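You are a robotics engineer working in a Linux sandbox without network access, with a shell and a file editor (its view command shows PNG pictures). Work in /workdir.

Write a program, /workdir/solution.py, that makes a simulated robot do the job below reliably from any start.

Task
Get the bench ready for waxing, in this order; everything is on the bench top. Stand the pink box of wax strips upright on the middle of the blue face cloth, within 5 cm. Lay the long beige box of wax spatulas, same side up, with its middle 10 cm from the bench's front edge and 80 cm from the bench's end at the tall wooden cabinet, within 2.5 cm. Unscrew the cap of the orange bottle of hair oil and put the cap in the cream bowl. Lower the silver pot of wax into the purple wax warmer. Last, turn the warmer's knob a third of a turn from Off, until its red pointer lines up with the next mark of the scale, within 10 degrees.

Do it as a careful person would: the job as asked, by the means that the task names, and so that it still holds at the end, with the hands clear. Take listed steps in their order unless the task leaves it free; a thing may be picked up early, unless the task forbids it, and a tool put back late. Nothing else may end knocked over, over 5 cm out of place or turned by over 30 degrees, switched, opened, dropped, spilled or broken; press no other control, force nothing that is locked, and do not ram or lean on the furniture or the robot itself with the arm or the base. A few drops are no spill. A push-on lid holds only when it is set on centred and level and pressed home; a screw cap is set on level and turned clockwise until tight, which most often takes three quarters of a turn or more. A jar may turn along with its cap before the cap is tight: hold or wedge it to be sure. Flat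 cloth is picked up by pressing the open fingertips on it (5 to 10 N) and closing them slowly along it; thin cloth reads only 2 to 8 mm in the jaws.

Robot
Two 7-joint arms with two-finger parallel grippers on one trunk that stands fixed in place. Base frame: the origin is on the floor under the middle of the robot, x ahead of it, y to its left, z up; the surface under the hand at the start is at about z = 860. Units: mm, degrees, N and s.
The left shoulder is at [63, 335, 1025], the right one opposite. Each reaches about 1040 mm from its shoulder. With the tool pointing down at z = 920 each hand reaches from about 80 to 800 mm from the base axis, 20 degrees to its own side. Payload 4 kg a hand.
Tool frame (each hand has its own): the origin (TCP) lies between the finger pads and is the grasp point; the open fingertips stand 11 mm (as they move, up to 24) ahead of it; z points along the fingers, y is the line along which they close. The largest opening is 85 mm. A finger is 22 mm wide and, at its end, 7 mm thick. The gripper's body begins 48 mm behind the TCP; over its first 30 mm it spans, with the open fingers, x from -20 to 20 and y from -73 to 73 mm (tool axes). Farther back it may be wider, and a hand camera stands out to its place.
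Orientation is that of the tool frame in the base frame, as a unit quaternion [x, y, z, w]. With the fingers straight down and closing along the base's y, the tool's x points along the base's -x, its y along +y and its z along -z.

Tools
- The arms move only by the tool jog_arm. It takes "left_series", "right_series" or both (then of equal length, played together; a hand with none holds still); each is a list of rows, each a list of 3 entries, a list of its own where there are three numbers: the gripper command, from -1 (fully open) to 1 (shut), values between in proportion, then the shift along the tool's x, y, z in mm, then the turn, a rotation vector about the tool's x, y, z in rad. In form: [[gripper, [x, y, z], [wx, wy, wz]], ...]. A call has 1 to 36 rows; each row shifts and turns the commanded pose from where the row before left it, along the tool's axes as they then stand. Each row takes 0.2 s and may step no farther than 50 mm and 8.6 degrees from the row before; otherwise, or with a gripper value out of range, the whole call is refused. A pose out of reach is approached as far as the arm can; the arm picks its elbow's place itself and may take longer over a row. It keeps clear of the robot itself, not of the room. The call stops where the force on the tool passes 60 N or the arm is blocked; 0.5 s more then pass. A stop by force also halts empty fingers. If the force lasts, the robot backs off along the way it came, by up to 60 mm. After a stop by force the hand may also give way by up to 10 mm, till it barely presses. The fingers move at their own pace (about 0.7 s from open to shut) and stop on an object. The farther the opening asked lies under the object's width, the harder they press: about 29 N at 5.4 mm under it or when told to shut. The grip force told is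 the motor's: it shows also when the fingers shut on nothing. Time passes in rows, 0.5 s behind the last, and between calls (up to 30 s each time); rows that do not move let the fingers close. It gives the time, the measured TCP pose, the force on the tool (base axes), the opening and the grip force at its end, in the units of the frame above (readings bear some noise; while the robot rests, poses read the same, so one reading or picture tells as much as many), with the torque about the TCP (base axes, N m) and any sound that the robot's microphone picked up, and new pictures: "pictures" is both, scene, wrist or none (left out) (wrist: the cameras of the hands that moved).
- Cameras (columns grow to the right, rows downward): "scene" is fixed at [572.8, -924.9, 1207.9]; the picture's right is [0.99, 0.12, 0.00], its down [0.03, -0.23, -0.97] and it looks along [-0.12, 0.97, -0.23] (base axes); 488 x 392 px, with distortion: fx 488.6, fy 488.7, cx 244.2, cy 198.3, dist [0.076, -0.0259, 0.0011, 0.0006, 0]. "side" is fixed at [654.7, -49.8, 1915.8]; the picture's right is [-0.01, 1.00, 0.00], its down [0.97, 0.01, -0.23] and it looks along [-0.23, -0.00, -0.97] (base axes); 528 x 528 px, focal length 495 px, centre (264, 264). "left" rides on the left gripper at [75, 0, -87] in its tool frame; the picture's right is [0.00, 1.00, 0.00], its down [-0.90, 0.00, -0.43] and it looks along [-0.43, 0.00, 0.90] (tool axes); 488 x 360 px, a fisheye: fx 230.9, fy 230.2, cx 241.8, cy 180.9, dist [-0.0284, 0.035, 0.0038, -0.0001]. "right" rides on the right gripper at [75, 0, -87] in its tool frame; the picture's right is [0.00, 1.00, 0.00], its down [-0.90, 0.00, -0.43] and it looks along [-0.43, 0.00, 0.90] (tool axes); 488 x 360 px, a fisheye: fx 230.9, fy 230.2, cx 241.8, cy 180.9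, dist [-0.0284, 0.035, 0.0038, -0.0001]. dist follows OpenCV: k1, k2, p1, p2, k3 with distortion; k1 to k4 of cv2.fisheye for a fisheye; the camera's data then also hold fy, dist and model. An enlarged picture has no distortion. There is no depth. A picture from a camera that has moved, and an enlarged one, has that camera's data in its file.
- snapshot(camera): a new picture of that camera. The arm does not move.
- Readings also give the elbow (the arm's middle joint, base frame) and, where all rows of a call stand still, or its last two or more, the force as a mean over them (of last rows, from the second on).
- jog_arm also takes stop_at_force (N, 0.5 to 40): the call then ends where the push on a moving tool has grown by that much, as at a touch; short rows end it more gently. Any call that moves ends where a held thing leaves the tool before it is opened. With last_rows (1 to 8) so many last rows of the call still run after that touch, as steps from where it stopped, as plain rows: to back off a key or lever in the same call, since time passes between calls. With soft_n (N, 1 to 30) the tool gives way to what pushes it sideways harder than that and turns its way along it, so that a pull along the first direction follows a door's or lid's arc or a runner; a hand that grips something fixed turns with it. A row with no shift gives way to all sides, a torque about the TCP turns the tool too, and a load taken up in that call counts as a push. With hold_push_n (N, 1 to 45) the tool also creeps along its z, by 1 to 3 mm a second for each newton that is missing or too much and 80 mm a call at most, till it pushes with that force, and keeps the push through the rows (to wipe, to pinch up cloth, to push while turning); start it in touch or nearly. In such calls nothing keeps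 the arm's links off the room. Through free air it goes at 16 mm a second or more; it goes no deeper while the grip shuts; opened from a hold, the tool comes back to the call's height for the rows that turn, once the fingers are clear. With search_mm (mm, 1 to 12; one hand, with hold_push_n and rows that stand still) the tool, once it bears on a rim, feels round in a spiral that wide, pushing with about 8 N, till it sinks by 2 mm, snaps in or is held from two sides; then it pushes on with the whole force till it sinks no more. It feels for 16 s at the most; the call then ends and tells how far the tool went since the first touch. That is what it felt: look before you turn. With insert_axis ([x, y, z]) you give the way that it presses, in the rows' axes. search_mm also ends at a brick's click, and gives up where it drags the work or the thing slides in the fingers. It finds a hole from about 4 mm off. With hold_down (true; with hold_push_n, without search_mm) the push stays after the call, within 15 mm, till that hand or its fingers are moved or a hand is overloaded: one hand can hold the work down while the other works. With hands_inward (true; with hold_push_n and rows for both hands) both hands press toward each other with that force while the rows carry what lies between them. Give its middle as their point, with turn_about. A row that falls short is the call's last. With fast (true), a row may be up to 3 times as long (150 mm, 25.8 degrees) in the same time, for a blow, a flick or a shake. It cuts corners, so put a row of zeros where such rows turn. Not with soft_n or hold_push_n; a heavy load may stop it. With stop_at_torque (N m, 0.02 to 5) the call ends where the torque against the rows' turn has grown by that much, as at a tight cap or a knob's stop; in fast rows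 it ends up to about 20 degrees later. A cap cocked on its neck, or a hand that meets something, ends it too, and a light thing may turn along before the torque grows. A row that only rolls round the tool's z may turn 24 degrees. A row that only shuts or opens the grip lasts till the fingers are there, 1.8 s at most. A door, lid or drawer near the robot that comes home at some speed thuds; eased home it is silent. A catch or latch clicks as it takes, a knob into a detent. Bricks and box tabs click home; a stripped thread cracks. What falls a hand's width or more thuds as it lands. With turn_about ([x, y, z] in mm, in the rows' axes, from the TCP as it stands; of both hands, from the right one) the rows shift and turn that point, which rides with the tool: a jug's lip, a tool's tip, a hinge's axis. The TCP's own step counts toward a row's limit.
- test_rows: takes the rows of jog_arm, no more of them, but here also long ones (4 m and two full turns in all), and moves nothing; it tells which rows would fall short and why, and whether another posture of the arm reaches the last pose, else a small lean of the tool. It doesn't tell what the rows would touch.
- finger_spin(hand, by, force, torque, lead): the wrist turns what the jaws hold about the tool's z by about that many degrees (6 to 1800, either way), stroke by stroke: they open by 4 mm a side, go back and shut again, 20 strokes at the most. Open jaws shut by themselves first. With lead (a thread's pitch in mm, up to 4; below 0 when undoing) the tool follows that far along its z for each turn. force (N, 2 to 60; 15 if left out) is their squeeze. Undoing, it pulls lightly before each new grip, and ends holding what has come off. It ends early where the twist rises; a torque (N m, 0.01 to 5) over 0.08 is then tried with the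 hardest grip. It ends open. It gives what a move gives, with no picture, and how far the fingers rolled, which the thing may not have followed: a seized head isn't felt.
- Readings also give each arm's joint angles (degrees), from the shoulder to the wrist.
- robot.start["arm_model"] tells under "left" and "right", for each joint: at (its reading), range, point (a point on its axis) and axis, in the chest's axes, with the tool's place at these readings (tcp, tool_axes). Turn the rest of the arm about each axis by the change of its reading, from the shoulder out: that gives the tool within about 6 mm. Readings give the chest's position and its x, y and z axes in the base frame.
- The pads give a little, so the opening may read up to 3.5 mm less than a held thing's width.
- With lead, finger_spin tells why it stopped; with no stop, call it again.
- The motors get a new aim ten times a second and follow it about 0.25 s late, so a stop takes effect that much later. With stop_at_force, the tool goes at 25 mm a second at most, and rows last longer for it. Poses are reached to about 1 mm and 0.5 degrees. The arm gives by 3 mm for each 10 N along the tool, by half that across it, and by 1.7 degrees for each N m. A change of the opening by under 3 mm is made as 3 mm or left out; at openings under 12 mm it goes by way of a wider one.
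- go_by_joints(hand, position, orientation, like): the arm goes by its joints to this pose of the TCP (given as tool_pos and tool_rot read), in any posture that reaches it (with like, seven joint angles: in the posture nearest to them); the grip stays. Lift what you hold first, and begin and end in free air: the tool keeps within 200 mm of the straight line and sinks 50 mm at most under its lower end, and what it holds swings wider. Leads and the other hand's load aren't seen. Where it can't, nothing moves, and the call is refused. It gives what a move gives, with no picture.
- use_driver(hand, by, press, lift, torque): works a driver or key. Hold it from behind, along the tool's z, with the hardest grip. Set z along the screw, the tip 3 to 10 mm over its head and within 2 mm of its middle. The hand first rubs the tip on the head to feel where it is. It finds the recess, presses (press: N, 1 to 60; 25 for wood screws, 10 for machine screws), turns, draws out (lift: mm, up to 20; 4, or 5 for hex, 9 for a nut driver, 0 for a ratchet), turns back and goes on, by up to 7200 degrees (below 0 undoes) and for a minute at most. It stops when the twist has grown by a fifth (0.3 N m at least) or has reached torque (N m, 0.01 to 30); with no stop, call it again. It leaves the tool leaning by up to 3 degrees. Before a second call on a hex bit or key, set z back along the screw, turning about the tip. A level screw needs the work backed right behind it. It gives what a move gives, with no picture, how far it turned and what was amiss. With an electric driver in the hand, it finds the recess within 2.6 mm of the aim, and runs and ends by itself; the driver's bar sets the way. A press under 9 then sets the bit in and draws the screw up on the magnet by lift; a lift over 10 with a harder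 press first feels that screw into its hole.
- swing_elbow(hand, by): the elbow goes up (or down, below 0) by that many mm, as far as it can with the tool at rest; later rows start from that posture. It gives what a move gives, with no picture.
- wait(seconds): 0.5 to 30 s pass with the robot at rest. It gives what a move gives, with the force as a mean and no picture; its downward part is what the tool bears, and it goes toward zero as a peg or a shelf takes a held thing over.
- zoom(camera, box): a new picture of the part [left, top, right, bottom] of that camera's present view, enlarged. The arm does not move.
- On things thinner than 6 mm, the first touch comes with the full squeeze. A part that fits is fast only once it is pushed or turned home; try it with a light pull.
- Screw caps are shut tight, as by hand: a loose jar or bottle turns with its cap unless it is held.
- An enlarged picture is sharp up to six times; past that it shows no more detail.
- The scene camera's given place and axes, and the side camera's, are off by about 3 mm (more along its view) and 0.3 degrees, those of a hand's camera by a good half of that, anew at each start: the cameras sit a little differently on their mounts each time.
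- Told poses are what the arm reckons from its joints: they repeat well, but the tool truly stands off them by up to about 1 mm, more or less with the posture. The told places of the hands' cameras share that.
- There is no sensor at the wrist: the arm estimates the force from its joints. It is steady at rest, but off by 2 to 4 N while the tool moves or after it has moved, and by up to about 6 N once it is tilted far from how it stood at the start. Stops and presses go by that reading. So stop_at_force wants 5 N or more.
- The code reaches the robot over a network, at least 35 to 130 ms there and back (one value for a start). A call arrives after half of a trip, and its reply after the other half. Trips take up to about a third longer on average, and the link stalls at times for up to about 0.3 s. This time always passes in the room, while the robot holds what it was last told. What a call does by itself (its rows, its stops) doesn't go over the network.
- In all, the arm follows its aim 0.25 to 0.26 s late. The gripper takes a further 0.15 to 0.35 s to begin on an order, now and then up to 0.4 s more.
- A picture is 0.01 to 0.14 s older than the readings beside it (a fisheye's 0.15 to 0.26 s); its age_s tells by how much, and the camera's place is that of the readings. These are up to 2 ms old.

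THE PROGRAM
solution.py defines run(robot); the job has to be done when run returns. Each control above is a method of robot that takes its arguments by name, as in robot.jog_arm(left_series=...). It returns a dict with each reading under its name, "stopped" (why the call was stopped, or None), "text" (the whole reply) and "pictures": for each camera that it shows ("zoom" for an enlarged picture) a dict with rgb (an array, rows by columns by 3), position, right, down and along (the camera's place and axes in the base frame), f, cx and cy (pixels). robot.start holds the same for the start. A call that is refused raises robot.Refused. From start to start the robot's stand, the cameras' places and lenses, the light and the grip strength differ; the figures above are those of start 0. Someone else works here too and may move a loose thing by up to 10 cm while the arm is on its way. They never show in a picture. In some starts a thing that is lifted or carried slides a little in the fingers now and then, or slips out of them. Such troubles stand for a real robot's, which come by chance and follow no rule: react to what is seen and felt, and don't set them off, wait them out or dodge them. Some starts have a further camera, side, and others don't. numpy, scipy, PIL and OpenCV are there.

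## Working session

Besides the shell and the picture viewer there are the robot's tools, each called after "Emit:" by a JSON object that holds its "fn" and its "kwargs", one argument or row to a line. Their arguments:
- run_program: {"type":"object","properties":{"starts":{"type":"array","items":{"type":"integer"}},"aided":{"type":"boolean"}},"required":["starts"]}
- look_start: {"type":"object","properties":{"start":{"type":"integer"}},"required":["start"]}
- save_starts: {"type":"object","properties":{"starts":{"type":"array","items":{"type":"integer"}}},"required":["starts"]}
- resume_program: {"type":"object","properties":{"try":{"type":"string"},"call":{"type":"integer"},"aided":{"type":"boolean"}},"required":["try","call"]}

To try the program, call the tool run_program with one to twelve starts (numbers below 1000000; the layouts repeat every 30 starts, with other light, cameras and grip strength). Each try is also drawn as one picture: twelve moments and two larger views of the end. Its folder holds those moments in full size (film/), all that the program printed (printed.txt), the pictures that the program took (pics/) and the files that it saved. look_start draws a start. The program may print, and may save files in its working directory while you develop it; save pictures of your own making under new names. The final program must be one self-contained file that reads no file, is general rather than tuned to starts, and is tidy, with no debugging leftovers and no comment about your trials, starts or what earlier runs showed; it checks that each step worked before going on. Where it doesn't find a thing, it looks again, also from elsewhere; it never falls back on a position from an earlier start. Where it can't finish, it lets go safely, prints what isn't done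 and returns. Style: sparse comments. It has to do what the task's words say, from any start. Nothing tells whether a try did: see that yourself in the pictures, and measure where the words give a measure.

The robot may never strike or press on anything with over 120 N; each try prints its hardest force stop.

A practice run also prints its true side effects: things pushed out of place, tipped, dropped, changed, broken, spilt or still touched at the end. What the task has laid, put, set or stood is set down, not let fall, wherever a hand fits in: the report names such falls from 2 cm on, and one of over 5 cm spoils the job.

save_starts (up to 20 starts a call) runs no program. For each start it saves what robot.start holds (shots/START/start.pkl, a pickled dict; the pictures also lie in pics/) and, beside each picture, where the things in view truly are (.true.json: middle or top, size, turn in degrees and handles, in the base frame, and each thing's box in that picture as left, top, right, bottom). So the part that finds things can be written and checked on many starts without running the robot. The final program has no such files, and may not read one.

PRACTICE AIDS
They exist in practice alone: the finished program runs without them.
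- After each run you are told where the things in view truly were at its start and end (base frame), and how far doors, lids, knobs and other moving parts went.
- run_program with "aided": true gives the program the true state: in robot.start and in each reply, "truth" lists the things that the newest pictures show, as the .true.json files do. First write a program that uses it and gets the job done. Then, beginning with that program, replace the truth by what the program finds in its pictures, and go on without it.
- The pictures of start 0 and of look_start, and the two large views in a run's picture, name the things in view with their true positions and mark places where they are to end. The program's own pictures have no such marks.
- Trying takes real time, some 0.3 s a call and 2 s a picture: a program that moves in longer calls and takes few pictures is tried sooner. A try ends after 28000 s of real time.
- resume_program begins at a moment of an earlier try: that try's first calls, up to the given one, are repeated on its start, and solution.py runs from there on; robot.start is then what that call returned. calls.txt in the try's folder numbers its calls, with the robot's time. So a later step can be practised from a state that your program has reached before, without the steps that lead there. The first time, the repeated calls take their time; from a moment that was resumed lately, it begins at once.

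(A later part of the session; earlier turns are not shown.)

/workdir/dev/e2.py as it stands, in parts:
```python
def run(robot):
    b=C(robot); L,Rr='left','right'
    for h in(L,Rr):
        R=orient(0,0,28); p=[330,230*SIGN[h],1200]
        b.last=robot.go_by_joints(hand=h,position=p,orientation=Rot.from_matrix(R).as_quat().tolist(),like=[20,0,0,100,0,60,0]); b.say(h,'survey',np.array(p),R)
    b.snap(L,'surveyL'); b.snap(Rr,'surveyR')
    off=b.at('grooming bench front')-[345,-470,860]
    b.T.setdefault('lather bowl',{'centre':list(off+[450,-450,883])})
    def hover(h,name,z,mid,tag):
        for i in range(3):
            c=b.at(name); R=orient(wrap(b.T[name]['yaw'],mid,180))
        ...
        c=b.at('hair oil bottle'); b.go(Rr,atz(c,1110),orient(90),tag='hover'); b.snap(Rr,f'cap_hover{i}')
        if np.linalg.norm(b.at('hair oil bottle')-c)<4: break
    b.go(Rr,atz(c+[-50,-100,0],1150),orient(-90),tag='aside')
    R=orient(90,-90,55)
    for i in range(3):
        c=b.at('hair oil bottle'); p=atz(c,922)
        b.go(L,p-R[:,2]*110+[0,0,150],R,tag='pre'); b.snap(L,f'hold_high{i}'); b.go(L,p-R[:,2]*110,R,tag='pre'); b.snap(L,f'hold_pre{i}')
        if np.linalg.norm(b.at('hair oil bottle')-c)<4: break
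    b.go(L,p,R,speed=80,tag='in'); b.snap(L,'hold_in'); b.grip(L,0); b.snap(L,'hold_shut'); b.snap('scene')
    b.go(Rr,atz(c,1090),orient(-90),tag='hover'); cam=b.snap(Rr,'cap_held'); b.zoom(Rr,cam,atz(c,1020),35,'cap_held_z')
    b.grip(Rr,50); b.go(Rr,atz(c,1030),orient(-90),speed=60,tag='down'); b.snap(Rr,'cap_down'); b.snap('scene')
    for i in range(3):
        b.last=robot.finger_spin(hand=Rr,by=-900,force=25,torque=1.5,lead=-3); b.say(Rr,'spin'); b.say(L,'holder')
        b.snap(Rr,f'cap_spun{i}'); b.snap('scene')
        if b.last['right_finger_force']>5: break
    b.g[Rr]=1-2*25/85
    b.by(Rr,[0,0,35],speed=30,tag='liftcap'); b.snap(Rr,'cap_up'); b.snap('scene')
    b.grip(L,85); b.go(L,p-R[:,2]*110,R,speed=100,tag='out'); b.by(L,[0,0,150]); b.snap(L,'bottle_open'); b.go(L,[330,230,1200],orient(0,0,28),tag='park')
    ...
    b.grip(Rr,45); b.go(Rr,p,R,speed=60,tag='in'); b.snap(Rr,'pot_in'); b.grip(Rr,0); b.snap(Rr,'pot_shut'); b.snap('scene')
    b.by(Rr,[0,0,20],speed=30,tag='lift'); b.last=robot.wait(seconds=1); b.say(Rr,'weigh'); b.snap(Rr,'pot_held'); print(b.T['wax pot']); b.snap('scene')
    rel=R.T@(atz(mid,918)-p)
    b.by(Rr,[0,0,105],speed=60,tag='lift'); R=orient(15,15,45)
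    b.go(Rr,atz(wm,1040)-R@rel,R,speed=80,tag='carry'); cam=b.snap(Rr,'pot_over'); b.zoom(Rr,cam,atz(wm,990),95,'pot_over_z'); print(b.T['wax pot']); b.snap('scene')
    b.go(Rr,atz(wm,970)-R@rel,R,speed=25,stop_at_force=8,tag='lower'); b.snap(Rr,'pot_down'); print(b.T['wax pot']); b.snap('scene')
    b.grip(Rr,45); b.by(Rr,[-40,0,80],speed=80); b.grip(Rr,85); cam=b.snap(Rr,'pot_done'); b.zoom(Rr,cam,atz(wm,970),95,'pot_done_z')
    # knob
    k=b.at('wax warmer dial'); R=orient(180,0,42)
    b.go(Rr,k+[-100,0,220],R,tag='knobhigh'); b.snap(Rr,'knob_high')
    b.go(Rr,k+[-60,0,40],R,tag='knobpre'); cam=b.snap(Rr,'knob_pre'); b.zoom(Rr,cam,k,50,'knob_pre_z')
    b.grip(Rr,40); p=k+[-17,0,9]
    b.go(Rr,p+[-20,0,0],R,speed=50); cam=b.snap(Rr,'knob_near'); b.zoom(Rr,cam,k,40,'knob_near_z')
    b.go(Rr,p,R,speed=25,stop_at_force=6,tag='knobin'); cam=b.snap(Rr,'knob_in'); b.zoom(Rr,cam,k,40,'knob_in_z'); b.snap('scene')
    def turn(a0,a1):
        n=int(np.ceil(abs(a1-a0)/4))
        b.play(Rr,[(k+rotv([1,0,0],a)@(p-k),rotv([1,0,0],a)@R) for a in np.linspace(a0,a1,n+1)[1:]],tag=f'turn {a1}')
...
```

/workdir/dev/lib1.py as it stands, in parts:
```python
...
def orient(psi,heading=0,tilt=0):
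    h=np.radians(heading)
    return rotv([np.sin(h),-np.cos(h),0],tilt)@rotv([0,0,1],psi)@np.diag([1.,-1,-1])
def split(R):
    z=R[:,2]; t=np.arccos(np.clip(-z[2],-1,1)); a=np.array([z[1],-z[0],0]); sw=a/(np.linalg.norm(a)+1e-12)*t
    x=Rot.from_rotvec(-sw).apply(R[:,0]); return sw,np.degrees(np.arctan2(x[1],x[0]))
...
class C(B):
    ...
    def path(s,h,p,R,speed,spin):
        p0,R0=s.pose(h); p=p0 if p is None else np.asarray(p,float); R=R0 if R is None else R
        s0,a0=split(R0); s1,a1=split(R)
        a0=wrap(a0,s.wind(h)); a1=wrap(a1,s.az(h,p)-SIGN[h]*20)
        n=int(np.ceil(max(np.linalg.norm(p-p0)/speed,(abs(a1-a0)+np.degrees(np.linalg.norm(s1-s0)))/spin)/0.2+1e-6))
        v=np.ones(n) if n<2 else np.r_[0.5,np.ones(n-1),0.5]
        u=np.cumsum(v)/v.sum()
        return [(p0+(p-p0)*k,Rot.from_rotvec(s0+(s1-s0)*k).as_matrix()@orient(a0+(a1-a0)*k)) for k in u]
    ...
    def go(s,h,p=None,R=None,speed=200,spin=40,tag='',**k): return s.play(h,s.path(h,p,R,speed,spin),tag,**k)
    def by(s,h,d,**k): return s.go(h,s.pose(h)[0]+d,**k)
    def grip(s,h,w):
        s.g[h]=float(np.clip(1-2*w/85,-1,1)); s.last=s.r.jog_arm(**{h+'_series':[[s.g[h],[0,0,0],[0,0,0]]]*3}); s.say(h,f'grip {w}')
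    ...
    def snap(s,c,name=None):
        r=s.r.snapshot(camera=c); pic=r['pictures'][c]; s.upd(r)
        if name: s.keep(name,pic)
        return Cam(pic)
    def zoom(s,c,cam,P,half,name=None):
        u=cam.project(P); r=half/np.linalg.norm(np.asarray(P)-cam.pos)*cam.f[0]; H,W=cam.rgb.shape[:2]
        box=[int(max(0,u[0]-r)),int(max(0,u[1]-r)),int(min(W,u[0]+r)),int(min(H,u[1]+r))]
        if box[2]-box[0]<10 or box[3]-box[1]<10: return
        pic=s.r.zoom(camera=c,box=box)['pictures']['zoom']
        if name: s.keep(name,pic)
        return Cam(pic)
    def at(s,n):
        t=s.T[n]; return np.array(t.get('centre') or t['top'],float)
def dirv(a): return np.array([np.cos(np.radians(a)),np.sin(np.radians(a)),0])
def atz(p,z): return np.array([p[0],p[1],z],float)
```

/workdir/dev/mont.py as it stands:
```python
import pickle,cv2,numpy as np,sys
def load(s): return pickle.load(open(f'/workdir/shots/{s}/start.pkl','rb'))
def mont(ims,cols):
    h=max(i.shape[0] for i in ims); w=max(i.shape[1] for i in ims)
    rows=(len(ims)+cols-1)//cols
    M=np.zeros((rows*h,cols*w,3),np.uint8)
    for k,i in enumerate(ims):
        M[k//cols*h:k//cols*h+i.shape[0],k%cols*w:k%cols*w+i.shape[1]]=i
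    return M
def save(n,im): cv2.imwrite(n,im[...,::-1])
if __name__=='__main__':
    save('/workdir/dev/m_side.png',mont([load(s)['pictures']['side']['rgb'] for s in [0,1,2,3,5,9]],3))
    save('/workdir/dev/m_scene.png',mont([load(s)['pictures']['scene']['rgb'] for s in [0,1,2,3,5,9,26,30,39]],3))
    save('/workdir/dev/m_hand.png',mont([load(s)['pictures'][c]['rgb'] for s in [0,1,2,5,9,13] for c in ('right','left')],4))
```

```bash
cd /workdir; d=$(ls -d runs/* | tail -1); cut -c1-330 $d/printed.txt | sed -e 's/  */ /g' | awk 'NR>4' | grep -v -E "^[0-9.]+ (hover|up|pre|out|aside|grip 85)"
```

```text
27.2 down l [439.7 70. 989.5] err [-0.3 0. -0.5] 0.1 F [-1.2, 1.1, 0.9] T [-0.07, -0.12, 0.01] w 85.2 0.2 J [32 24 -3 87 1 70 55]
29.5 grip 0 l [440. 70.2 990.2] F [-0.9, 1.0, 1.2] T [-0.08, -0.06, 0.04] w 28.4 21.5 J [32 24 -3 87 1 70 55]
30.9 lift l [ 440. 69.9 1015.1] err [ 0. -0.3 -0.1] 0.0 F [-0.8, -1.3, -3.8] T [0.21, -0.07, -0.04] w 28.4 21.4 J [32 23 -3 84 1 74 55]
 truth change wax strips box [440.0, 70.0, 935.0] -> [440.0, 70.0, 960.0] -90.0 0 t None
34.2 carry l [ 460.9 349.3 1014.1] err [-0.1 0.3 -0.9] 0.0 F [-0.4, -2.1, -0.9] T [0.29, -0.04, 0.0] w 28.4 22.0 J [ 2 15 7 96 -2 70 95]
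 truth change wax strips box [440.0, 70.0, 960.0] -> [461.0, 349.0, 959.0] -90.0 0 t None
36.2 set l [460.9 349.2 994.3] err [-0.1 0.2 9.3] 0.1 F [0.9, 0.1, 2.2] T [-0.01, 0.17, -0.1] w 28.4 21.9 J [ 2 16 6 98 -2 67 95] stopped in row 7 (left hand): the force on the tool changed by as much as was asked; the commanded pose now lies on the row's line, as far along as th
 truth change wax strips box [461.0, 349.0, 959.0] -> [461.0, 349.0, 940.0] -90.0 0 t None
46.6 down r [ 478.9 -120. 894.8] err [-1.1 0. -0.2] 0.1 F [1.1, -0.1, 0.1] T [0.28, 0.04, 0.19] w 85.2 0.1 J [ 15 32 -17 95 11 55 54]
49.1 grip 0 r [ 479.1 -120. 895.3] F [0.9, 0.6, -0.2] T [0.15, 0.01, 0.21] w 44.0 21.3 J [ 15 32 -17 95 11 55 54]
50.5 lift r [ 479.5 -119.8 921.1] err [0.4 0.2 0.8] 0.1 F [2.9, -2.0, -1.4] T [0.53, 0.43, -0.01] w 44.0 21.8 J [ 15 30 -18 93 10 59 54]
 truth change wax spatulas box [480.0, -120.0, 885.0] -> [479.0, -120.0, 910.0] -90.0 0 t None
53.0 carry r [ 419.5 -300.4 919.1] err [-0.5 -0.4 -0.9] 0.2 F [0.8, -1.9, -0.9] T [0.48, 0.03, 0.06] w 44.0 21.4 J [ -9 18 -17 113 6 51 78]
 truth change wax spatulas box [479.0, -120.0, 910.0] -> [419.0, -300.0, 909.0] -90.0 0 t None
55.1 set r [ 420.4 -300. 895.6] err [ 0.4 0. 10.6] 0.2 F [0.9, 0.5, -1.4] T [0.1, -0.03, 0.07] w 44.0 20.9 J [ -8 20 -16 114 8 47 77] stopped in row 7 (right hand): the force on the tool changed by as much as was asked; the commanded pose now lies on the row's line, as far along as t
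56.9 grip 70 r [ 420.7 -299.9 895.5] F [0.7, 0.6, 0.4] T [0.08, -0.07, 0.09] w 70.4 0.0 J [ -8 20 -16 114 8 47 77]
 truth change wax spatulas box [419.0, -300.0, 909.0] -> [420.0, -300.0, 885.0] -90.0 0 t None
63.0 bowl r [ 550.8 -449.2 1100. ] err [0.8 0.8 0. ] 0.4 F [0.6, -0.3, 1.2] T [0.25, 0.08, 0.08] w 85.2 0.1 J [-20 28 -12 61 5 92 100]
81.2 in l [ 578.9 -319.8 922.1] err [-1.1 0.2 0.1] 0.5 F [-0.4, 0.2, 2.1] T [0.42, 0.2, -0.02] w 85.2 0.1 J [ 40 61 7 54 -70 49 -87]
83.1 grip 0 l [ 579.1 -319.6 922.1] F [-0.9, 0.0, 2.1] T [0.42, 0.16, 0.07] w 35.2 21.9 J [ 40 61 7 54 -70 49 -87]
87.0 grip 50 r [ 579.9 -320. 1089.4] F [-1.0, -2.1, -0.3] T [0.37, -0.3, 0.21] w 50.4 0.1 J [ 12 30 22 60 -10 92 -84]
88.8 down r [ 579.9 -319.3 1029.6] err [-0.1 0.7 -0.4] 0.4 F [0.7, -0.8, 0.6] T [0.23, -0.02, 0.14] w 50.4 0.1 J [ 13 31 21 69 -11 82 -83]
100.8 spin r [ 579.5 -321. 1037.7] F [0.7, -0.7, -0.6] T [0.28, 0.02, 0.04] w 28.4 21.8 J [-21 36 -43 67 23 86 172] fingers rolled: -280.0 strokes: 2 stopped: it has come off its thread and is still held
100.8 holder l [ 579. -319.9 922. ] F [-0.3, 1.4, 0.6] T [-0.04, 0.18, 0.03] w 35.2 22.1 J [ 40 61 7 54 -70 49 -87] fingers rolled: -280.0 strokes: 2 stopped: it has come off its thread and is still held
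 truth change hair oil bottle cap [578.0, -320.0, 1015.0] -> [578.0, -321.0, 1023.0] -170.0 0 t None
103.0 liftcap r [ 580. -320.8 1072.9] err [0.5 0.2 0.2] 0.0 F [0.6, -2.1, 0.3] T [0.48, -0.08, 0.08] w 28.4 21.8 J [-20 35 -43 61 23 92 174]
 truth change hair oil bottle cap [578.0, -321.0, 1023.0] -> [579.0, -321.0, 1058.0] -170.0 0 t None
108.9 l [ 580.3 -229.7 1135.1] err [ 0.2 0.1 -0.7] 0.0 F [-1.8, 0.5, -0.8] T [-0.13, -0.04, 0.1] w 85.2 0.1 J [ 34 44 10 50 -59 67 -104]
113.8 park l [ 329.8 230.6 1199. ] err [-0.2 0.6 -1. ] 0.4 F [-0.8, -1.4, -2.0] T [0.29, -0.1, -0.01] w 85.2 0.0 J [ 49 -21 6 101 21 79 -43]
117.2 tobowl r [ 549.8 -449.8 1070.3] err [-0.2 0.2 0.3] 0.3 F [1.3, -0.1, -0.5] T [0.27, 0.18, 0.21] w 28.4 21.8 J [-25 28 -20 66 10 87 97]
 truth change hair oil bottle cap [579.0, -321.0, 1058.0] -> [549.0, -450.0, 1055.0] 89.0 1 t None
119.6 down r [ 550. -450.4 929.7] err [ 0. -0.4 -0.3] 0.3 F [0.4, -0.9, 0.6] T [0.23, -0.08, 0.17] w 28.4 21.6 J [-25 34 -19 84 12 64 94]
 truth change hair oil bottle cap [549.0, -450.0, 1055.0] -> [549.0, -450.0, 915.0] 90.0 1 t None
122.5 set r [ 549.6 -448.9 889. ] err [-0.4 1.1 14. ] 0.0 F [0.4, -0.7, 0.6] T [0.34, -0.17, 0.16] w 28.4 21.5 J [-25 36 -18 88 13 58 93] stopped in row 11 (right hand): the force on the tool changed by as much as was asked; the commanded pose now lies on the row's line, as far along as 
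 truth change hair oil bottle cap [549.0, -450.0, 915.0] -> [548.0, -449.0, 874.0] 90.0 0 t None
124.4 grip 36 r [ 549.8 -449.1 889.3] F [0.4, -1.7, 0.5] T [0.38, -0.26, 0.11] w 35.2 0.1 J [-25 37 -18 87 12 58 94]
126.4 r [ 550. -448.9 989.5] err [0.2 0.2 0.2] 0.1 F [0.4, -0.8, -0.7] T [0.29, 0.03, -0.15] w 35.6 0.0 J [-26 31 -20 78 10 74 96]
130.2 r [ 549.4 -449.1 1120.2] err [-0.6 0.9 0.2] 0.1 F [0.4, -1.6, -0.1] T [0.37, 0.07, 0.08] w 85.2 0.1 J [-24 29 -20 57 9 96 98]
134.2 warmer r [ 835.4 -57.4 1098.8] err [ 1.1 0.2 -1.2] 0.2 F [-0.6, -0.6, 0.1] T [0.52, -0.18, 0.29] w 85.2 0.1 J [20 44 -1 49 7 43 -9]
140.2 grip 45 r [5.759e+02 8.000e-01 9.811e+02] F [0.3, -0.3, -0.1] T [0.39, -0.07, 0.29] w 45.2 0.2 J [ 72 31 35 101 36 23 -75]
142.2 in r [ 5.757e+02 -1.000e-01 9.206e+02] err [-0.4 -0.1 -0.3] 0.2 F [-0.1, -0.1, -0.5] T [0.49, -0.27, 0.25] w 45.2 0.0 J [ 74 38 40 106 37 13 -82]
144.1 grip 0 r [5.757e+02 2.000e-01 9.206e+02] F [0.0, 1.2, -0.6] T [0.39, -0.29, 0.3] w 16.0 22.3 J [ 74 38 40 106 37 13 -82]
146.0 lift r [5.753e+02 2.000e-01 9.406e+02] err [-0.4 0. 0. ] 0.2 F [0.5, 2.3, -3.8] T [0.0, 0.06, -0.09] w 16.0 21.7 J [ 74 36 39 105 37 16 -80]
147.6 weigh r [ 5.759e+02 -1.000e-01 9.414e+02] F [-0.1, 0.6, -2.1] T [0.17, -0.27, 0.13] w 16.0 21.3 J [ 74 36 40 105 37 16 -80]
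 truth change wax pot [632.0, -1.0, 889.0] -> [626.0, -1.0, 902.0] -90.0 13 t None
{'name': 'wax pot', 'centre': [626.0, -1.0, 902.0], 'size': [100.0, 134.0, 58.0], 'yaw': -90.0, 'tilt': 13, 'foot_top_z': [859.0, 946.0]}
150.3 lift r [5.7690e+02 5.0000e-01 1.0459e+03] err [ 1. 0.6 -0.5] 0.4 F [0.2, -0.6, -3.2] T [0.43, -0.09, 0.2] w 16.0 21.7 J [ 70 25 31 95 32 33 -67]
154.5 carry r [ 829. -58.9 1048.6] err [-0.5 -0. 5.7] 0.6 F [-4.1, -0.5, 2.9] T [0.49, -0.13, 0.31] w 16.0 21.7 J [ 19 43 -4 59 12 33 -13]
 truth change wax pot [626.0, -1.0, 902.0] -> [857.0, -52.0, 1000.0] -75.0 45 t None
 truth change wax warmer dial [806.0, -40.0, 895.0] -> [887.0, -51.0, 895.0] None None t None
{'name': 'wax pot', 'centre': [857.0, -52.0, 1000.0], 'size': [100.0, 134.0, 58.0], 'yaw': -75.0, 'tilt': 45, 'foot_top_z': [933.0, 1068.0]}
156.2 lower r [ 829.6 -59.9 1045.6] err [ 0.1 -1. 72.7] 0.2 F [-1.6, -1.5, -1.8] T [0.4, 0.05, 0.03] w 16.0 21.4 J [ 19 44 -3 59 12 33 -13] stopped in row 4 (right hand): the force on the tool changed by as much as was asked; the commanded pose now lies on the row's line, as far along as t
 truth change wax warmer dial [887.0, -51.0, 895.0] -> [891.0, -50.0, 895.0] None None t None
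{'name': 'wax pot', 'centre': [859.0, -53.0, 998.0], 'size': [100.0, 134.0, 58.0], 'yaw': -75.0, 'tilt': 42, 'foot_top_z': [931.0, 1065.0]}
158.1 grip 45 r [ 829.3 -58.6 1046.7] F [-0.3, -2.2, 0.2] T [0.69, -0.2, 0.31] w 45.6 0.0 J [ 19 44 -4 58 12 34 -13]
160.1 r [ 788.8 -59.2 1126.9] err [-0.5 -0.6 0.2] 0.0 F [1.2, -0.1, 0.0] T [0.33, -0.04, 0.13] w 45.6 0.1 J [ 20 36 -4 57 12 42 -13]
 truth change wax pot [858.0, -52.0, 998.0] -> [816.0, -87.0, 889.0] -21.0 0 t None
167.3 knobhigh r [ 789.9 -48.4 1115. ] err [-0.1 -0.4 0. ] 0.1 F [1.8, 0.8, 0.1] T [0.24, 0.16, 0.03] w 85.2 0.0 J [ 18 44 -27 46 46 60 136]
169.2 knobpre r [830.2 -47.7 935.3] err [0.2 0.3 0.3] 0.3 F [0.6, -1.5, -0.2] T [0.56, -0.1, 0.31] w 85.2 0.0 J [ 19 55 -19 57 54 40 122]
171.3 grip 40 r [830. -47.5 936.5] F [0.2, -0.9, 0.8] T [0.8, -0.21, 0.42] w 41.2 0.8 J [ 19 55 -19 57 53 40 122]
172.9 r [856.1 -48.9 923.9] err [ 3.1 -0.9 19.9] 1.6 F [-2.0, -1.0, 18.0] T [-0.08, -0.15, 0.2] w 42.4 2.8 J [ 19 58 -18 52 54 40 123]
 truth change wax pot [816.0, -87.0, 889.0] -> [833.0, -94.0, 889.0] -20.0 0 t None
174.2 knobin r [856.5 -49.1 924.1] err [-16.5 -1.1 20.1] 1.5 F [-1.9, -0.3, 2.4] T [0.38, -0.22, 0.28] w 40.4 0.3 J [ 19 59 -18 51 54 41 124] stopped in row 3 (right hand): the force on the tool changed by as much as was asked; the commanded pose now lies on the row's line, as far along as t
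176.6 turn -20 r [872.6 -41. 915.7] err [-0.4 3.9 12.2] 1.5 F [-4.4, 3.6, 13.5] T [0.36, -0.06, 0.0] w 45.2 6.9 J [ 28 70 -14 29 57 59 137]
178.9 grip 20 r [870.8 -41.3 919.8] F [-9.5, 4.3, 15.8] T [0.01, -0.14, -0.49] w 28.4 18.8 J [ 28 69 -14 29 57 60 137]
182.8 turn 20 r [875. -52.7 930.7] err [ 2. -1.6 27.2] 2.0 F [-7.4, 0.5, 4.1] T [0.45, -0.02, -0.3] w 24.8 16.3 J [ 8 58 -26 57 46 25 123] stops so far: 1 stopped in row 10 (right hand): the arm was blocked; the commanded pose is now the measured one
185.3 grip 40 r [873.1 -51.5 931.3] F [-0.7, -0.1, 0.8] T [0.52, -0.43, 0.29] w 39.6 0.1 J [ 9 58 -26 57 46 26 122] stops so far: 1
 truth change wax pot [834.0, -94.0, 889.0] -> [850.0, -97.0, 889.0] -17.0 0 t None
 truth change wax warmer dial [890.0, -48.0, 895.0] -> [894.0, -33.0, 895.0] None None t None
0.0
188.9 turn -20 r [875.8 -39.6 916.7] err [ 2.8 5.3 13.2] 2.4 F [-5.6, 5.9, 11.8] T [0.57, -0.3, -0.09] w 46.4 13.4 J [ 28 69 -13 31 57 57 137] stops so far: 1
190.1 grip 20 r [875.8 -39.6 916.7] F [-5.6, 5.9, 11.8] T [0.57, -0.3, -0.08] w 46.4 12.7 J [ 28 69 -13 31 57 57 137] stops so far: 1
193.2 turn 20 r [875.6 -55.6 931.2] err [ 2.6 -4.5 27.7] 2.1 F [-4.9, 2.3, 0.9] T [0.31, -0.3, -0.11] w 20.4 7.9 J [ 8 58 -25 57 46 25 124] stops so far: 2 stopped in row 10 (right hand): the arm was blocked; the commanded pose is now the measured one
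195.4 grip 40 r [875.6 -55.6 931.7] F [0.1, 0.5, 1.1] T [0.44, -0.25, 0.21] w 39.6 0.0 J [ 8 58 -26 57 45 25 124] stops so far: 2
 truth change wax pot [850.0, -97.0, 889.0] -> [859.0, -107.0, 889.0] -7.0 0 t None
 truth change wax warmer dial [894.0, -33.0, 895.0] -> [896.0, -38.0, 895.0] None None t None
0.0
198.9 turn -20 r [873.3 -40.3 917.4] err [ 0.3 4.6 13.9] 1.4 F [-7.3, 5.2, 13.1] T [0.68, -0.48, 0.21] w 38.8 11.9 J [ 28 70 -13 29 56 58 138] stops so far: 2
200.4 grip 20 r [871.5 -41.6 921.6] F [-9.9, -0.5, 5.0] T [0.48, -0.29, 0.09] w 22.4 3.9 J [ 29 69 -12 29 56 59 138] stops so far: 2 stopped in row 1 (right hand): the held thing left the tool; the commanded pose is now the measured one
201.8 turn 20 r [873.9 -46. 923. ] err [ 0.9 5.1 19.5] 30.9 F [-3.8, -0.5, 1.8] T [0.4, -0.1, 0.21] w 20.8 2.2 J [ 24 65 -15 38 53 51 133] stops so far: 2 stopped in row 3 (right hand): the held thing left the tool; the commanded pose is now the measured one
204.3 grip 40 r [872.8 -46.3 923. ] F [-0.6, -0.7, -0.7] T [0.42, -0.12, 0.25] w 40.0 0.1 J [ 24 64 -15 38 53 51 133] stops so far: 2
 truth change wax warmer dial [896.0, -38.0, 895.0] -> [897.0, -41.0, 895.0] None None t None
0.6
Traceback (most recent call last):
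 File "solution.py", line 223, in run
 turn(a,0); b.by(Rr,[-40,0,30],speed=60); b.by(Rr,[-40,0,200])
 ~~~~^^^^^
 File "solution.py", line 219, in turn
 b.play(Rr,[(k+rotv([1,0,0],a)@(p-k),rotv([1,0,0],a)@R) for a in np.linspace(a0,a1,n+1)[1:]],tag=f'turn {a1}')
 ~~~~~~^^^^^^^^^^^^^^^^^^^^^^^^^^^^^^^^^^^^^^^^^^^^^^^^^^^^^^^^^^^^^^^^^^^^^^^^^^^^^^^^^^^^^^^^^^^^^^^^^^^^^^^
 File "solution.py", line 114, in play
 s.last=s.r.jog_arm(**{h+'_series':rows[i:i+36]},**k)
 ~~~~~~~~~~~^^^^^^^^^^^^^^^^^^^^^^^^^^^^^^^^^^
Refused: row 1 steps farther than a row can; nothing moved
```

```bash
cd /workdir; grep -n -B1 -A3 "130.2" runs/005_start1/calls.txt; python3 - <<'E'
s=open('dev/e2.py').read()
head,rest=s.split("    # pot\n")
pot,knob=rest.split("    # knob\n")
pot='''    wm=b.at('wax warmer'); TILT=52
    R=orient(15,15,TILT)
    def rimpose(c,a,z):
        R=orient(a,a,TILT); low=atz(c+dirv(a-90)*49,z-14)
        return low-R@np.array([-11,0,22.5]),R
    p,R=rimpose(wm,15,978)
    b.go(Rr,p+[0,0,90],R,tag='warmer'); cam=b.snap(Rr,'warmer'); b.zoom(Rr,cam,atz(wm,960),95,'warmer_z')
    for i in range(3):
        c=b.at('wax pot'); mid=c+dirv(b.T['wax pot']['yaw']+90)*17
        p,R=rimpose(mid,10,918)
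        b.go(Rr,p+[0,0,150],R,tag='pre'); b.snap(Rr,f'pot_high{i}'); b.go(Rr,p+[0,0,50],R,tag='pre'); cam=b.snap(Rr,f'pot_pre{i}'); b.zoom(Rr,cam,atz(c,918),85,f'pot_pre{i}_z')
        if np.linalg.norm(b.at('wax pot')-c)<4: break
    b.grip(Rr,24); b.go(Rr,p,R,speed=60,tag='in'); b.snap(Rr,'pot_in'); b.grip(Rr,0); b.snap(Rr,'pot_shut')
    b.by(Rr,[0,0,20],speed=30,tag='lift'); b.snap(Rr,'pot_held'); print(b.T['wax pot']); b.snap('scene')
    b.by(Rr,[0,0,105],speed=60,tag='lift'); b.snap(Rr,'pot_lifted'); print(b.T['wax pot'])
    if b.T['wax pot']['tilt']>10: return
    p,R=rimpose(wm,15,978)
    b.go(Rr,p+[0,0,62],R,speed=80,tag='carry'); cam=b.snap(Rr,'pot_over'); b.zoom(Rr,cam,atz(wm,990),95,'pot_over_z'); print(b.T['wax pot']); b.snap('scene')
    d=atz(b.at('wax warmer')-b.at('wax pot')-dirv(b.T['wax pot']['yaw']+90)*17,0); print('fix',d); p=p+d
    b.go(Rr,p+[0,0,50],R,speed=40,tag='align'); b.snap(Rr,'pot_aligned')
    b.go(Rr,p-[0,0,8],R,speed=25,stop_at_force=6,tag='lower'); b.snap(Rr,'pot_down'); print(b.T['wax pot']); b.snap('scene')
    b.grip(Rr,20); b.by(Rr,[0,0,70],speed=80); b.grip(Rr,85); cam=b.snap(Rr,'pot_done'); b.zoom(Rr,cam,atz(wm,970),95,'pot_done_z'); print(b.T['wax pot'])
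'''
knob=knob.replace("; b.snap('scene')\n    turn(a,0)","\n    turn(a,0)").replace("k=b.at('wax warmer dial')","k=b.at('wax warmer')-[94,0,25]")
open('dev/e2.py','w').write(head+"    # pot\n"+pot+"    # knob\n"+knob)
open('dev/e3.py','w').write("def run(robot):\n    b=C(robot); L,Rr='left','right'; b.snap('side')\n"+pot+knob)
E
cat dev/lib0.py dev/lib1.py dev/e3.py > solution.py
```

```text
75-75 128.4 s snapshot
76:76 130.2 s jog_arm
77-77 134.2 s jog_arm
78-78 134.3 s snapshot
79-79 134.4 s zoom
```

Emit:
{"fn": "resume_program", "kwargs": {
  "try": "005_start1",
  "call": 76,
  "aided": true
}}

```text
start 1: the program crashed; ended at 211 s after 65 calls; force stops 0; side effects: none; picture: runs/006_start1/film.png
truly, at the start (base frame, mm): wax strips box middle [440.0, 70.0, 935.0], turned -90.0 degrees; face cloth middle [461.0, 349.0, 863.0], its own corners [[306.0, 508.0, 863.0], [303.0, 205.0, 863.0], [607.0, 197.0, 863.0], [609.0, 499.0, 866.0]], 100% lying open; wax spatulas box middle [480.0, -120.0, 885.0], turned -90.0 degrees; grooming bench front top [445.0, -470.0, 860.0], turned -90.0 degrees; hair oil bottle middle [580.0, -320.0, 940.0], turned -90.0 degrees; wax pot middle [632.0, 0.0, 889.0], turned -90.0 degrees; wax warmer top [900.0, -40.0, 920.0], turned -90.0 degrees; wax warmer dial middle [806.0, -40.0, 895.0], turned to 0.0 degrees (shut 0.0, open 240.0); hair oil bottle cap middle [580.0, -320.0, 1015.0], turned -90.0 degrees; lather bowl middle [550.0, -450.0, 883.0], turned -90.0 degrees; hair piece middle [672.0, 187.0, 863.0], its own corners [[635.0, 308.0, 863.0], [641.0, 67.0, 863.0], [701.0, 66.0, 864.0], [696.0, 307.0, 863.0]], 100% lying open; eye serum bottle cap middle [650.0, 350.0, 945.0], turned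 -90.0 degrees
truly, at the end (base frame, mm): wax strips box middle [461.0, 349.0, 940.0], turned -90.0 degrees; face cloth middle [461.0, 349.0, 863.0], its own corners [[306.0, 508.0, 863.0], [303.0, 205.0, 863.0], [607.0, 197.0, 863.0], [609.0, 499.0, 866.0]], 100% lying open; wax spatulas box middle [420.0, -300.0, 885.0], turned -90.0 degrees; grooming bench front top [445.0, -470.0, 860.0], turned -90.0 degrees; hair oil bottle middle [579.0, -320.0, 940.0], turned -90.0 degrees; wax pot middle [880.0, -42.0, 949.0], turned -83.0 degrees; wax warmer top [902.0, -39.0, 920.0], turned -91.0 degrees; wax warmer dial middle [808.0, -38.0, 895.0], turned to 80.8 degrees (shut 0.0, open 240.0); wax warmer middle [899.0, -39.0, 911.0], turned -91.0 degrees; steamer water tank middle [828.0, 139.0, 927.0], turned -90.0 degrees; face steamer switch middle [920.0, 88.0, 925.0], turned to -8.0 degrees (shut -8.0, open 8.0); heated hair roller middle [930.0, -190.0, 938.0], turned -90.0 degrees; face steamer middle [885.0, 140.0, 957.0], turned -90.0 degrees; heated hair roller middle [930.0, -232.0, 938.0], turned -90.0 degrees; hair piece middle [672.0, 187.0, 863.0], its own corners [[635.0, 308.0, 863.0], [641.0, 67.0, 863.0], [701.0, 66.0, 864.0], [696.0, 307.0, 863.0]], 100% lying open; wax warmer cord middle [1037.0, -67.0, 899.0]
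truly, parts that move: wax warmer dial turns from 0 (shut) to 240 (open) degrees: 0 at the start, 0 to 80.8 on the way, 80.8 at the end; beauty fridge door turns from 0 (shut) to 110 (open) degrees: 0 at the start, 0 to 0 on the way, 0 at the end; face roller stone turns from 0 (shut) to 360 (open) degrees: 7.1 at the start, 7 to 7.1 on the way, 7 at the end; beauty fridge switch turns from -8 (shut) to 8 (open) degrees: -8 at the start, -8 to -8 on the way, -8 at the end; left glasses arm turns from 0 (shut) to 88 (open) degrees: -0 at the start, -0 to -0 on the way, -0 at the end; roller set switch turns from -8 (shut) to 8 (open) degrees: -8 at the start, -8 to -8 on the way, -8 at the end; roller set lid turns from 0 (shut) to 85 (open) degrees: -0 at the start, -0 to -0 on the way, -0 at the end; right glasses arm turns from 0 (shut) to 88 (open) degrees: -0 at the start, -0 to -0 on the way, -0 at the end
the commanded pose is now the measured one
190.1 grip 40 r [784.  -40.5 893.2]  F [0.1, -0.9, -1.3] T [0.51, -0.28, 0.22] w 40.4 0.0 J [ 14  49 -14  80  62  10  96]
30.9
193.0 turn -20 r [785.9 -37.  894.5] err [-0.1 -0.1  0. ] 0.1 F [1.7, 0.6, -0.1] T [0.33, 0.06, 0.14] w 40.4 0.1 J [ 31  58 -11  58  63  53 117]
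194.6 grip 20 r [785.9 -39.8 895.1]  F [0.6, -2.4, 1.2] T [0.33, 0.13, 0.06] w 22.8 4.4 J [ 31  58 -11  58  63  53 117]
196.8 turn 20 r [785.3 -37.9 893.2] err [-0.7  5.2 -1.3] 5.7 F [-0.4, 2.5, -1.1] T [0.26, 0.14, 0.19] w 20.4 0.7 J [ 16  50 -16  77  61  18 100] stopped in row 9 (right hand): the held thing left the tool; the commanded pose is now the measured one
198.4 grip 40 r [785.4 -38.2 893.4]  F [0.2, 0.4, 0.4] T [0.28, -0.1, 0.09] w 40.8 0.0 J [ 16  50 -16  77  61  18 100]
64.2
201.2 turn -20 r [785.8 -37.  895.1] err [-0.2 -0.1  0.6] 0.4 F [-0.2, 1.0, -2.6] T [0.22, -0.39, 0.12] w 40.8 0.0 J [ 31  58 -11  58  63  53 117]
207.2 grip 20 r [785.6 -38.6 894.2]  F [-1.2, -1.4, -2.1] T [0.22, -0.27, 0.13] w 21.2 3.0 J [ 31  58 -11  58  63  52 117]
209.2 turn 20 r [785.9 -37.1 893.5] err [-0.1  6.  -1. ] 18.7 F [-2.0, -0.2, -1.2] T [0.41, -0.19, 0.23] w 20.0 0.3 J [ 22  52 -15  70  61  33 106] stopped in row 6 (right hand): the held thing left the tool; the commanded pose is now the measured one
211.0 grip 40 r [785.9 -37.1 893.4]  F [0.0, 0.2, 0.2] T [0.38, -0.15, 0.14] w 40.0 0.0 J [ 22  52 -15  70  61  33 106]
80.8
Traceback (most recent call last):
  File "solution.py", line 178, in run
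    turn(a,0); b.by(Rr,[-40,0,30],speed=60); b.by(Rr,[-40,0,200])
    ~~~~^^^^^
  File "solution.py", line 174, in turn
    b.play(Rr,[(k+rotv([1,0,0],a)@(p-k),rotv([1,0,0],a)@R) for a in np.linspace(a0,a1,n+1)[1:]],tag=f'turn {a1}')
    ~~~~~~^^^^^^^^^^^^^^^^^^^^^^^^^^^^^^^^^^^^^^^^^^^^^^^^^^^^^^^^^^^^^^^^^^^^^^^^^^^^^^^^^^^^^^^^^^^^^^^^^^^^^^^
  File "solution.py", line 114, in play
    s.last=s.r.jog_arm(**{h+'_series':rows[i:i+36]},**k)
           ~~~~~~~~~~~^^^^^^^^^^^^^^^^^^^^^^^^^^^^^^^^^^
Refused: row 1 steps farther than a row can; nothing moved
```

```bash
cd /workdir; d=$(ls -d runs/* | tail -1); echo $d; cut -c1-230 $d/printed.txt | sed -e 's/  */ /g' | head -24
```

```text
runs/006_start1
134.3 warmer r [ 902.9 -90. 1075.1] err [ 0.8 0.2 -1.4] 0.1 F [-0.1, -0.9, -0.7] T [0.5, -0.21, 0.38] w 85.2 0.1 J [16 50 0 46 2 32 -2]
136.8 pre r [ 646.5 -51.6 1076.6] err [-0.2 -1.4 0.1] 0.4 F [-0.2, -1.4, 0.7] T [0.57, -0.07, 0.37] w 85.2 0.0 J [ 63 23 40 100 15 12 -35]
138.3 pre r [647.1 -49.4 976.3] err [ 0.4 0.8 -0.2] 0.3 F [-0.2, -0.3, -0.4] T [0.45, -0.18, 0.32] w 85.2 0.1 J [ 62 33 41 108 12 -3 -38]
140.5 grip 24 r [646.4 -49.6 975.8] F [0.0, 0.4, -1.0] T [0.37, -0.17, 0.27] w 24.4 0.0 J [ 63 33 42 108 11 -3 -38]
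142.3 in r [646.7 -50.2 926.6] err [-0. -0. 0.1] 0.3 F [0.2, 0.7, -0.4] T [0.43, -0.21, 0.18] w 24.4 0.2 J [ 62 39 40 111 9 -11 -39]
143.9 grip 0 r [646.9 -49.7 927.5] F [-0.7, 0.7, 0.1] T [0.39, -0.25, 0.3] w 6.8 22.2 J [ 62 39 40 111 9 -11 -39]
 truth change wax pot [632.0, 0.0, 889.0] -> [629.0, -6.0, 889.0] -86.0 0 t None
145.6 lift r [646.8 -50. 946.5] err [-0.1 -0.3 -1. ] 0.2 F [-0.3, 1.8, -3.2] T [0.13, -0.22, -0.11] w 6.8 22.3 J [ 62 36 40 110 10 -8 -38]
 truth change wax pot [629.0, -6.0, 889.0] -> [629.0, -7.0, 906.0] -86.0 2 t None
{'name': 'wax pot', 'centre': [629.0, -7.0, 906.0], 'size': [100.0, 134.0, 58.0], 'yaw': -86.0, 'tilt': 2, 'foot_top_z': [875.0, 938.0]}
148.4 lift r [ 647.1 -50.2 1052.5] err [ 0.3 -0.2 1. ] 0.1 F [-1.3, 0.0, -3.3] T [0.25, -0.36, -0.02] w 6.8 21.9 J [ 62 25 39 102 13 9 -34]
 truth change wax pot [629.0, -7.0, 906.0] -> [630.0, -6.0, 1012.0] -86.0 2 t None
{'name': 'wax pot', 'centre': [630.0, -6.0, 1012.0], 'size': [100.0, 134.0, 58.0], 'yaw': -86.0, 'tilt': 2, 'foot_top_z': [980.0, 1044.0]}
153.4 carry r [ 902. -89.6 1049.5] err [-0.1 0.6 1. ] 0.4 F [0.3, 0.7, -4.1] T [0.22, -0.11, -0.06] w 6.8 22.4 J [15 50 -2 51 6 27 -5]
 truth change wax pot [630.0, -6.0, 1012.0] -> [881.0, -47.0, 1008.0] -81.0 2 t None
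{'name': 'wax pot', 'centre': [881.0, -47.0, 1008.0], 'size': [100.0, 134.0, 58.0], 'yaw': -81.0, 'tilt': 2, 'foot_top_z': [976.0, 1040.0]}
fix [-0.79070179 4.34061409 0. ]
155.2 align r [ 901.4 -85.8 1036.6] err [0.1 0. 0.1] 0.3 F [1.5, -1.2, -4.1] T [0.52, -0.15, 0.4] w 6.8 21.5 J [16 51 -2 51 6 27 -5]
 truth change wax pot [881.0, -47.0, 1008.0] -> [880.0, -44.0, 996.0] -81.0 2 t None
158.5 lower r [901.2 -86.6 988.4] err [-0.1 -0.8 9.9] 0.3 F [-0.3, 1.0, -0.6] T [0.36, -0.05, 0.11] w 6.8 21.9 J [16 53 -2 56 6 20 -6] stopped in row 13 (right hand): the force on the tool changed by as much as was asked; the co
 truth change wax pot [880.0, -44.0, 996.0] -> [880.0, -43.0, 949.0] -81.0 0 t None
{'name': 'wax pot', 'centre': [880.0, -43.0, 949.0], 'size': [100.0, 134.0, 58.0], 'yaw': -81.0, 'tilt': 0, 'foot_top_z': [920.0, 979.0]}
161.0 grip 20 r [901.3 -86.7 987.5] F [-0.1, 0.1, 0.0] T [0.51, -0.21, 0.26] w 20.0 0.0 J [16 53 -2 56 6 19 -6]
162.8 r [ 900.8 -86.3 1058.2] err [-0.5 0.4 0.7] 0.2 F [-2.2, 0.0, 0.0] T [0.46, -0.4, 0.05] w 20.0 0.0 J [15 50 -3 49 5 29 -4]
```

```bash
cd /workdir; d=runs/006_start1; cut -c1-230 $d/printed.txt | sed -e 's/  */ /g' | sed -n 25,36p; cat > dev/pk.py <<'E'
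import sys,cv2,numpy as np,pickle
sys.path.insert(0,'/workdir/dev')
from mont import mont
d=sys.argv[1]; cols=int(sys.argv[2]); ims=[]
for n in sys.argv[3:]:
    im=pickle.load(open(f'{d}/{n}.pkl','rb'))['pic']['rgb'][...,::-1].copy(); cv2.putText(im,n,(3,12),0,0.45,(0,255,0),1); ims.append(im)
cv2.imwrite('/workdir/dev/m.png',mont(ims,cols))
E
python3 dev/pk.py $d 4 knob_pre knob_near knob_in knob_t1 knob_pre_z knob_near_z knob_in_z knob_t1_z warmer pot_pre0 pot_over pot_down
```

```text
164.8 grip 85 r [ 900.8 -86.6 1057.2] F [-1.6, 0.7, -0.5] T [0.3, -0.42, 0.02] w 85.2 0.0 J [16 50 -2 49 6 30 -5]
{'name': 'wax pot', 'centre': [879.0, -43.0, 949.0], 'size': [100.0, 134.0, 58.0], 'yaw': -82.0, 'tilt': 0, 'foot_top_z': [920.0, 978.0]}
170.5 knobhigh r [ 703.2 -39.8 1105.3] err [ 0.2 0.2 -0.7] 0.3 F [0.1, -0.9, 0.5] T [0.52, -0.14, 0.32] w 85.2 0.0 J [ 20 33 -25 68 48 54 122]
172.4 knobpre r [743.2 -39.3 925.5] err [ 0.2 0.7 -0.5] 0.2 F [0.9, -1.2, 0.2] T [0.45, -0.03, 0.36] w 85.2 0.1 J [ 24 45 -14 78 62 34 103]
174.6 grip 40 r [743.1 -39.7 925.9] F [0.8, -1.4, 0.2] T [0.46, -0.04, 0.38] w 40.0 0.1 J [ 24 45 -14 78 62 34 103]
176.2 r [766.2 -41. 894.3] err [ 0.2 -1. -0.7] 0.1 F [0.1, 0.8, 1.1] T [0.22, -0.01, 0.08] w 40.0 0.0 J [ 23 50 -13 75 64 32 102]
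177.9 knobin r [786.5 -39.1 895.1] err [0.5 0.9 0.1] 0.5 F [-0.7, -0.2, -0.9] T [0.2, -0.26, 0.13] w 40.0 0.1 J [ 22 52 -15 70 62 34 108]
179.8 turn -20 r [785.8 -37.4 895.4] err [-0.2 -0.5 0.9] 0.2 F [0.4, 2.3, 0.4] T [0.08, 0.03, 0.06] w 40.0 0.0 J [ 31 58 -11 58 63 53 117]
185.8 grip 20 r [786.1 -38.7 896.1] F [-0.7, -0.8, 1.0] T [0.19, 0.08, 0.06] w 23.2 5.9 J [ 31 58 -11 58 63 53 117]
188.5 turn 20 r [784. -40.6 893. ] err [-2. 2.5 -1.5] 0.3 F [-1.2, 0.3, -2.6] T [0.33, -0.17, 0.29] w 20.4 0.4 J [ 14 49 -14 80 62 10 96] stopped in row 10 (right hand): the held thing left the tool; the commanded pose is 
190.1 grip 40 r [784. -40.5 893.2] F [0.1, -0.9, -1.3] T [0.51, -0.28, 0.22] w 40.4 0.0 J [ 14 49 -14 80 62 10 96]
30.9
```

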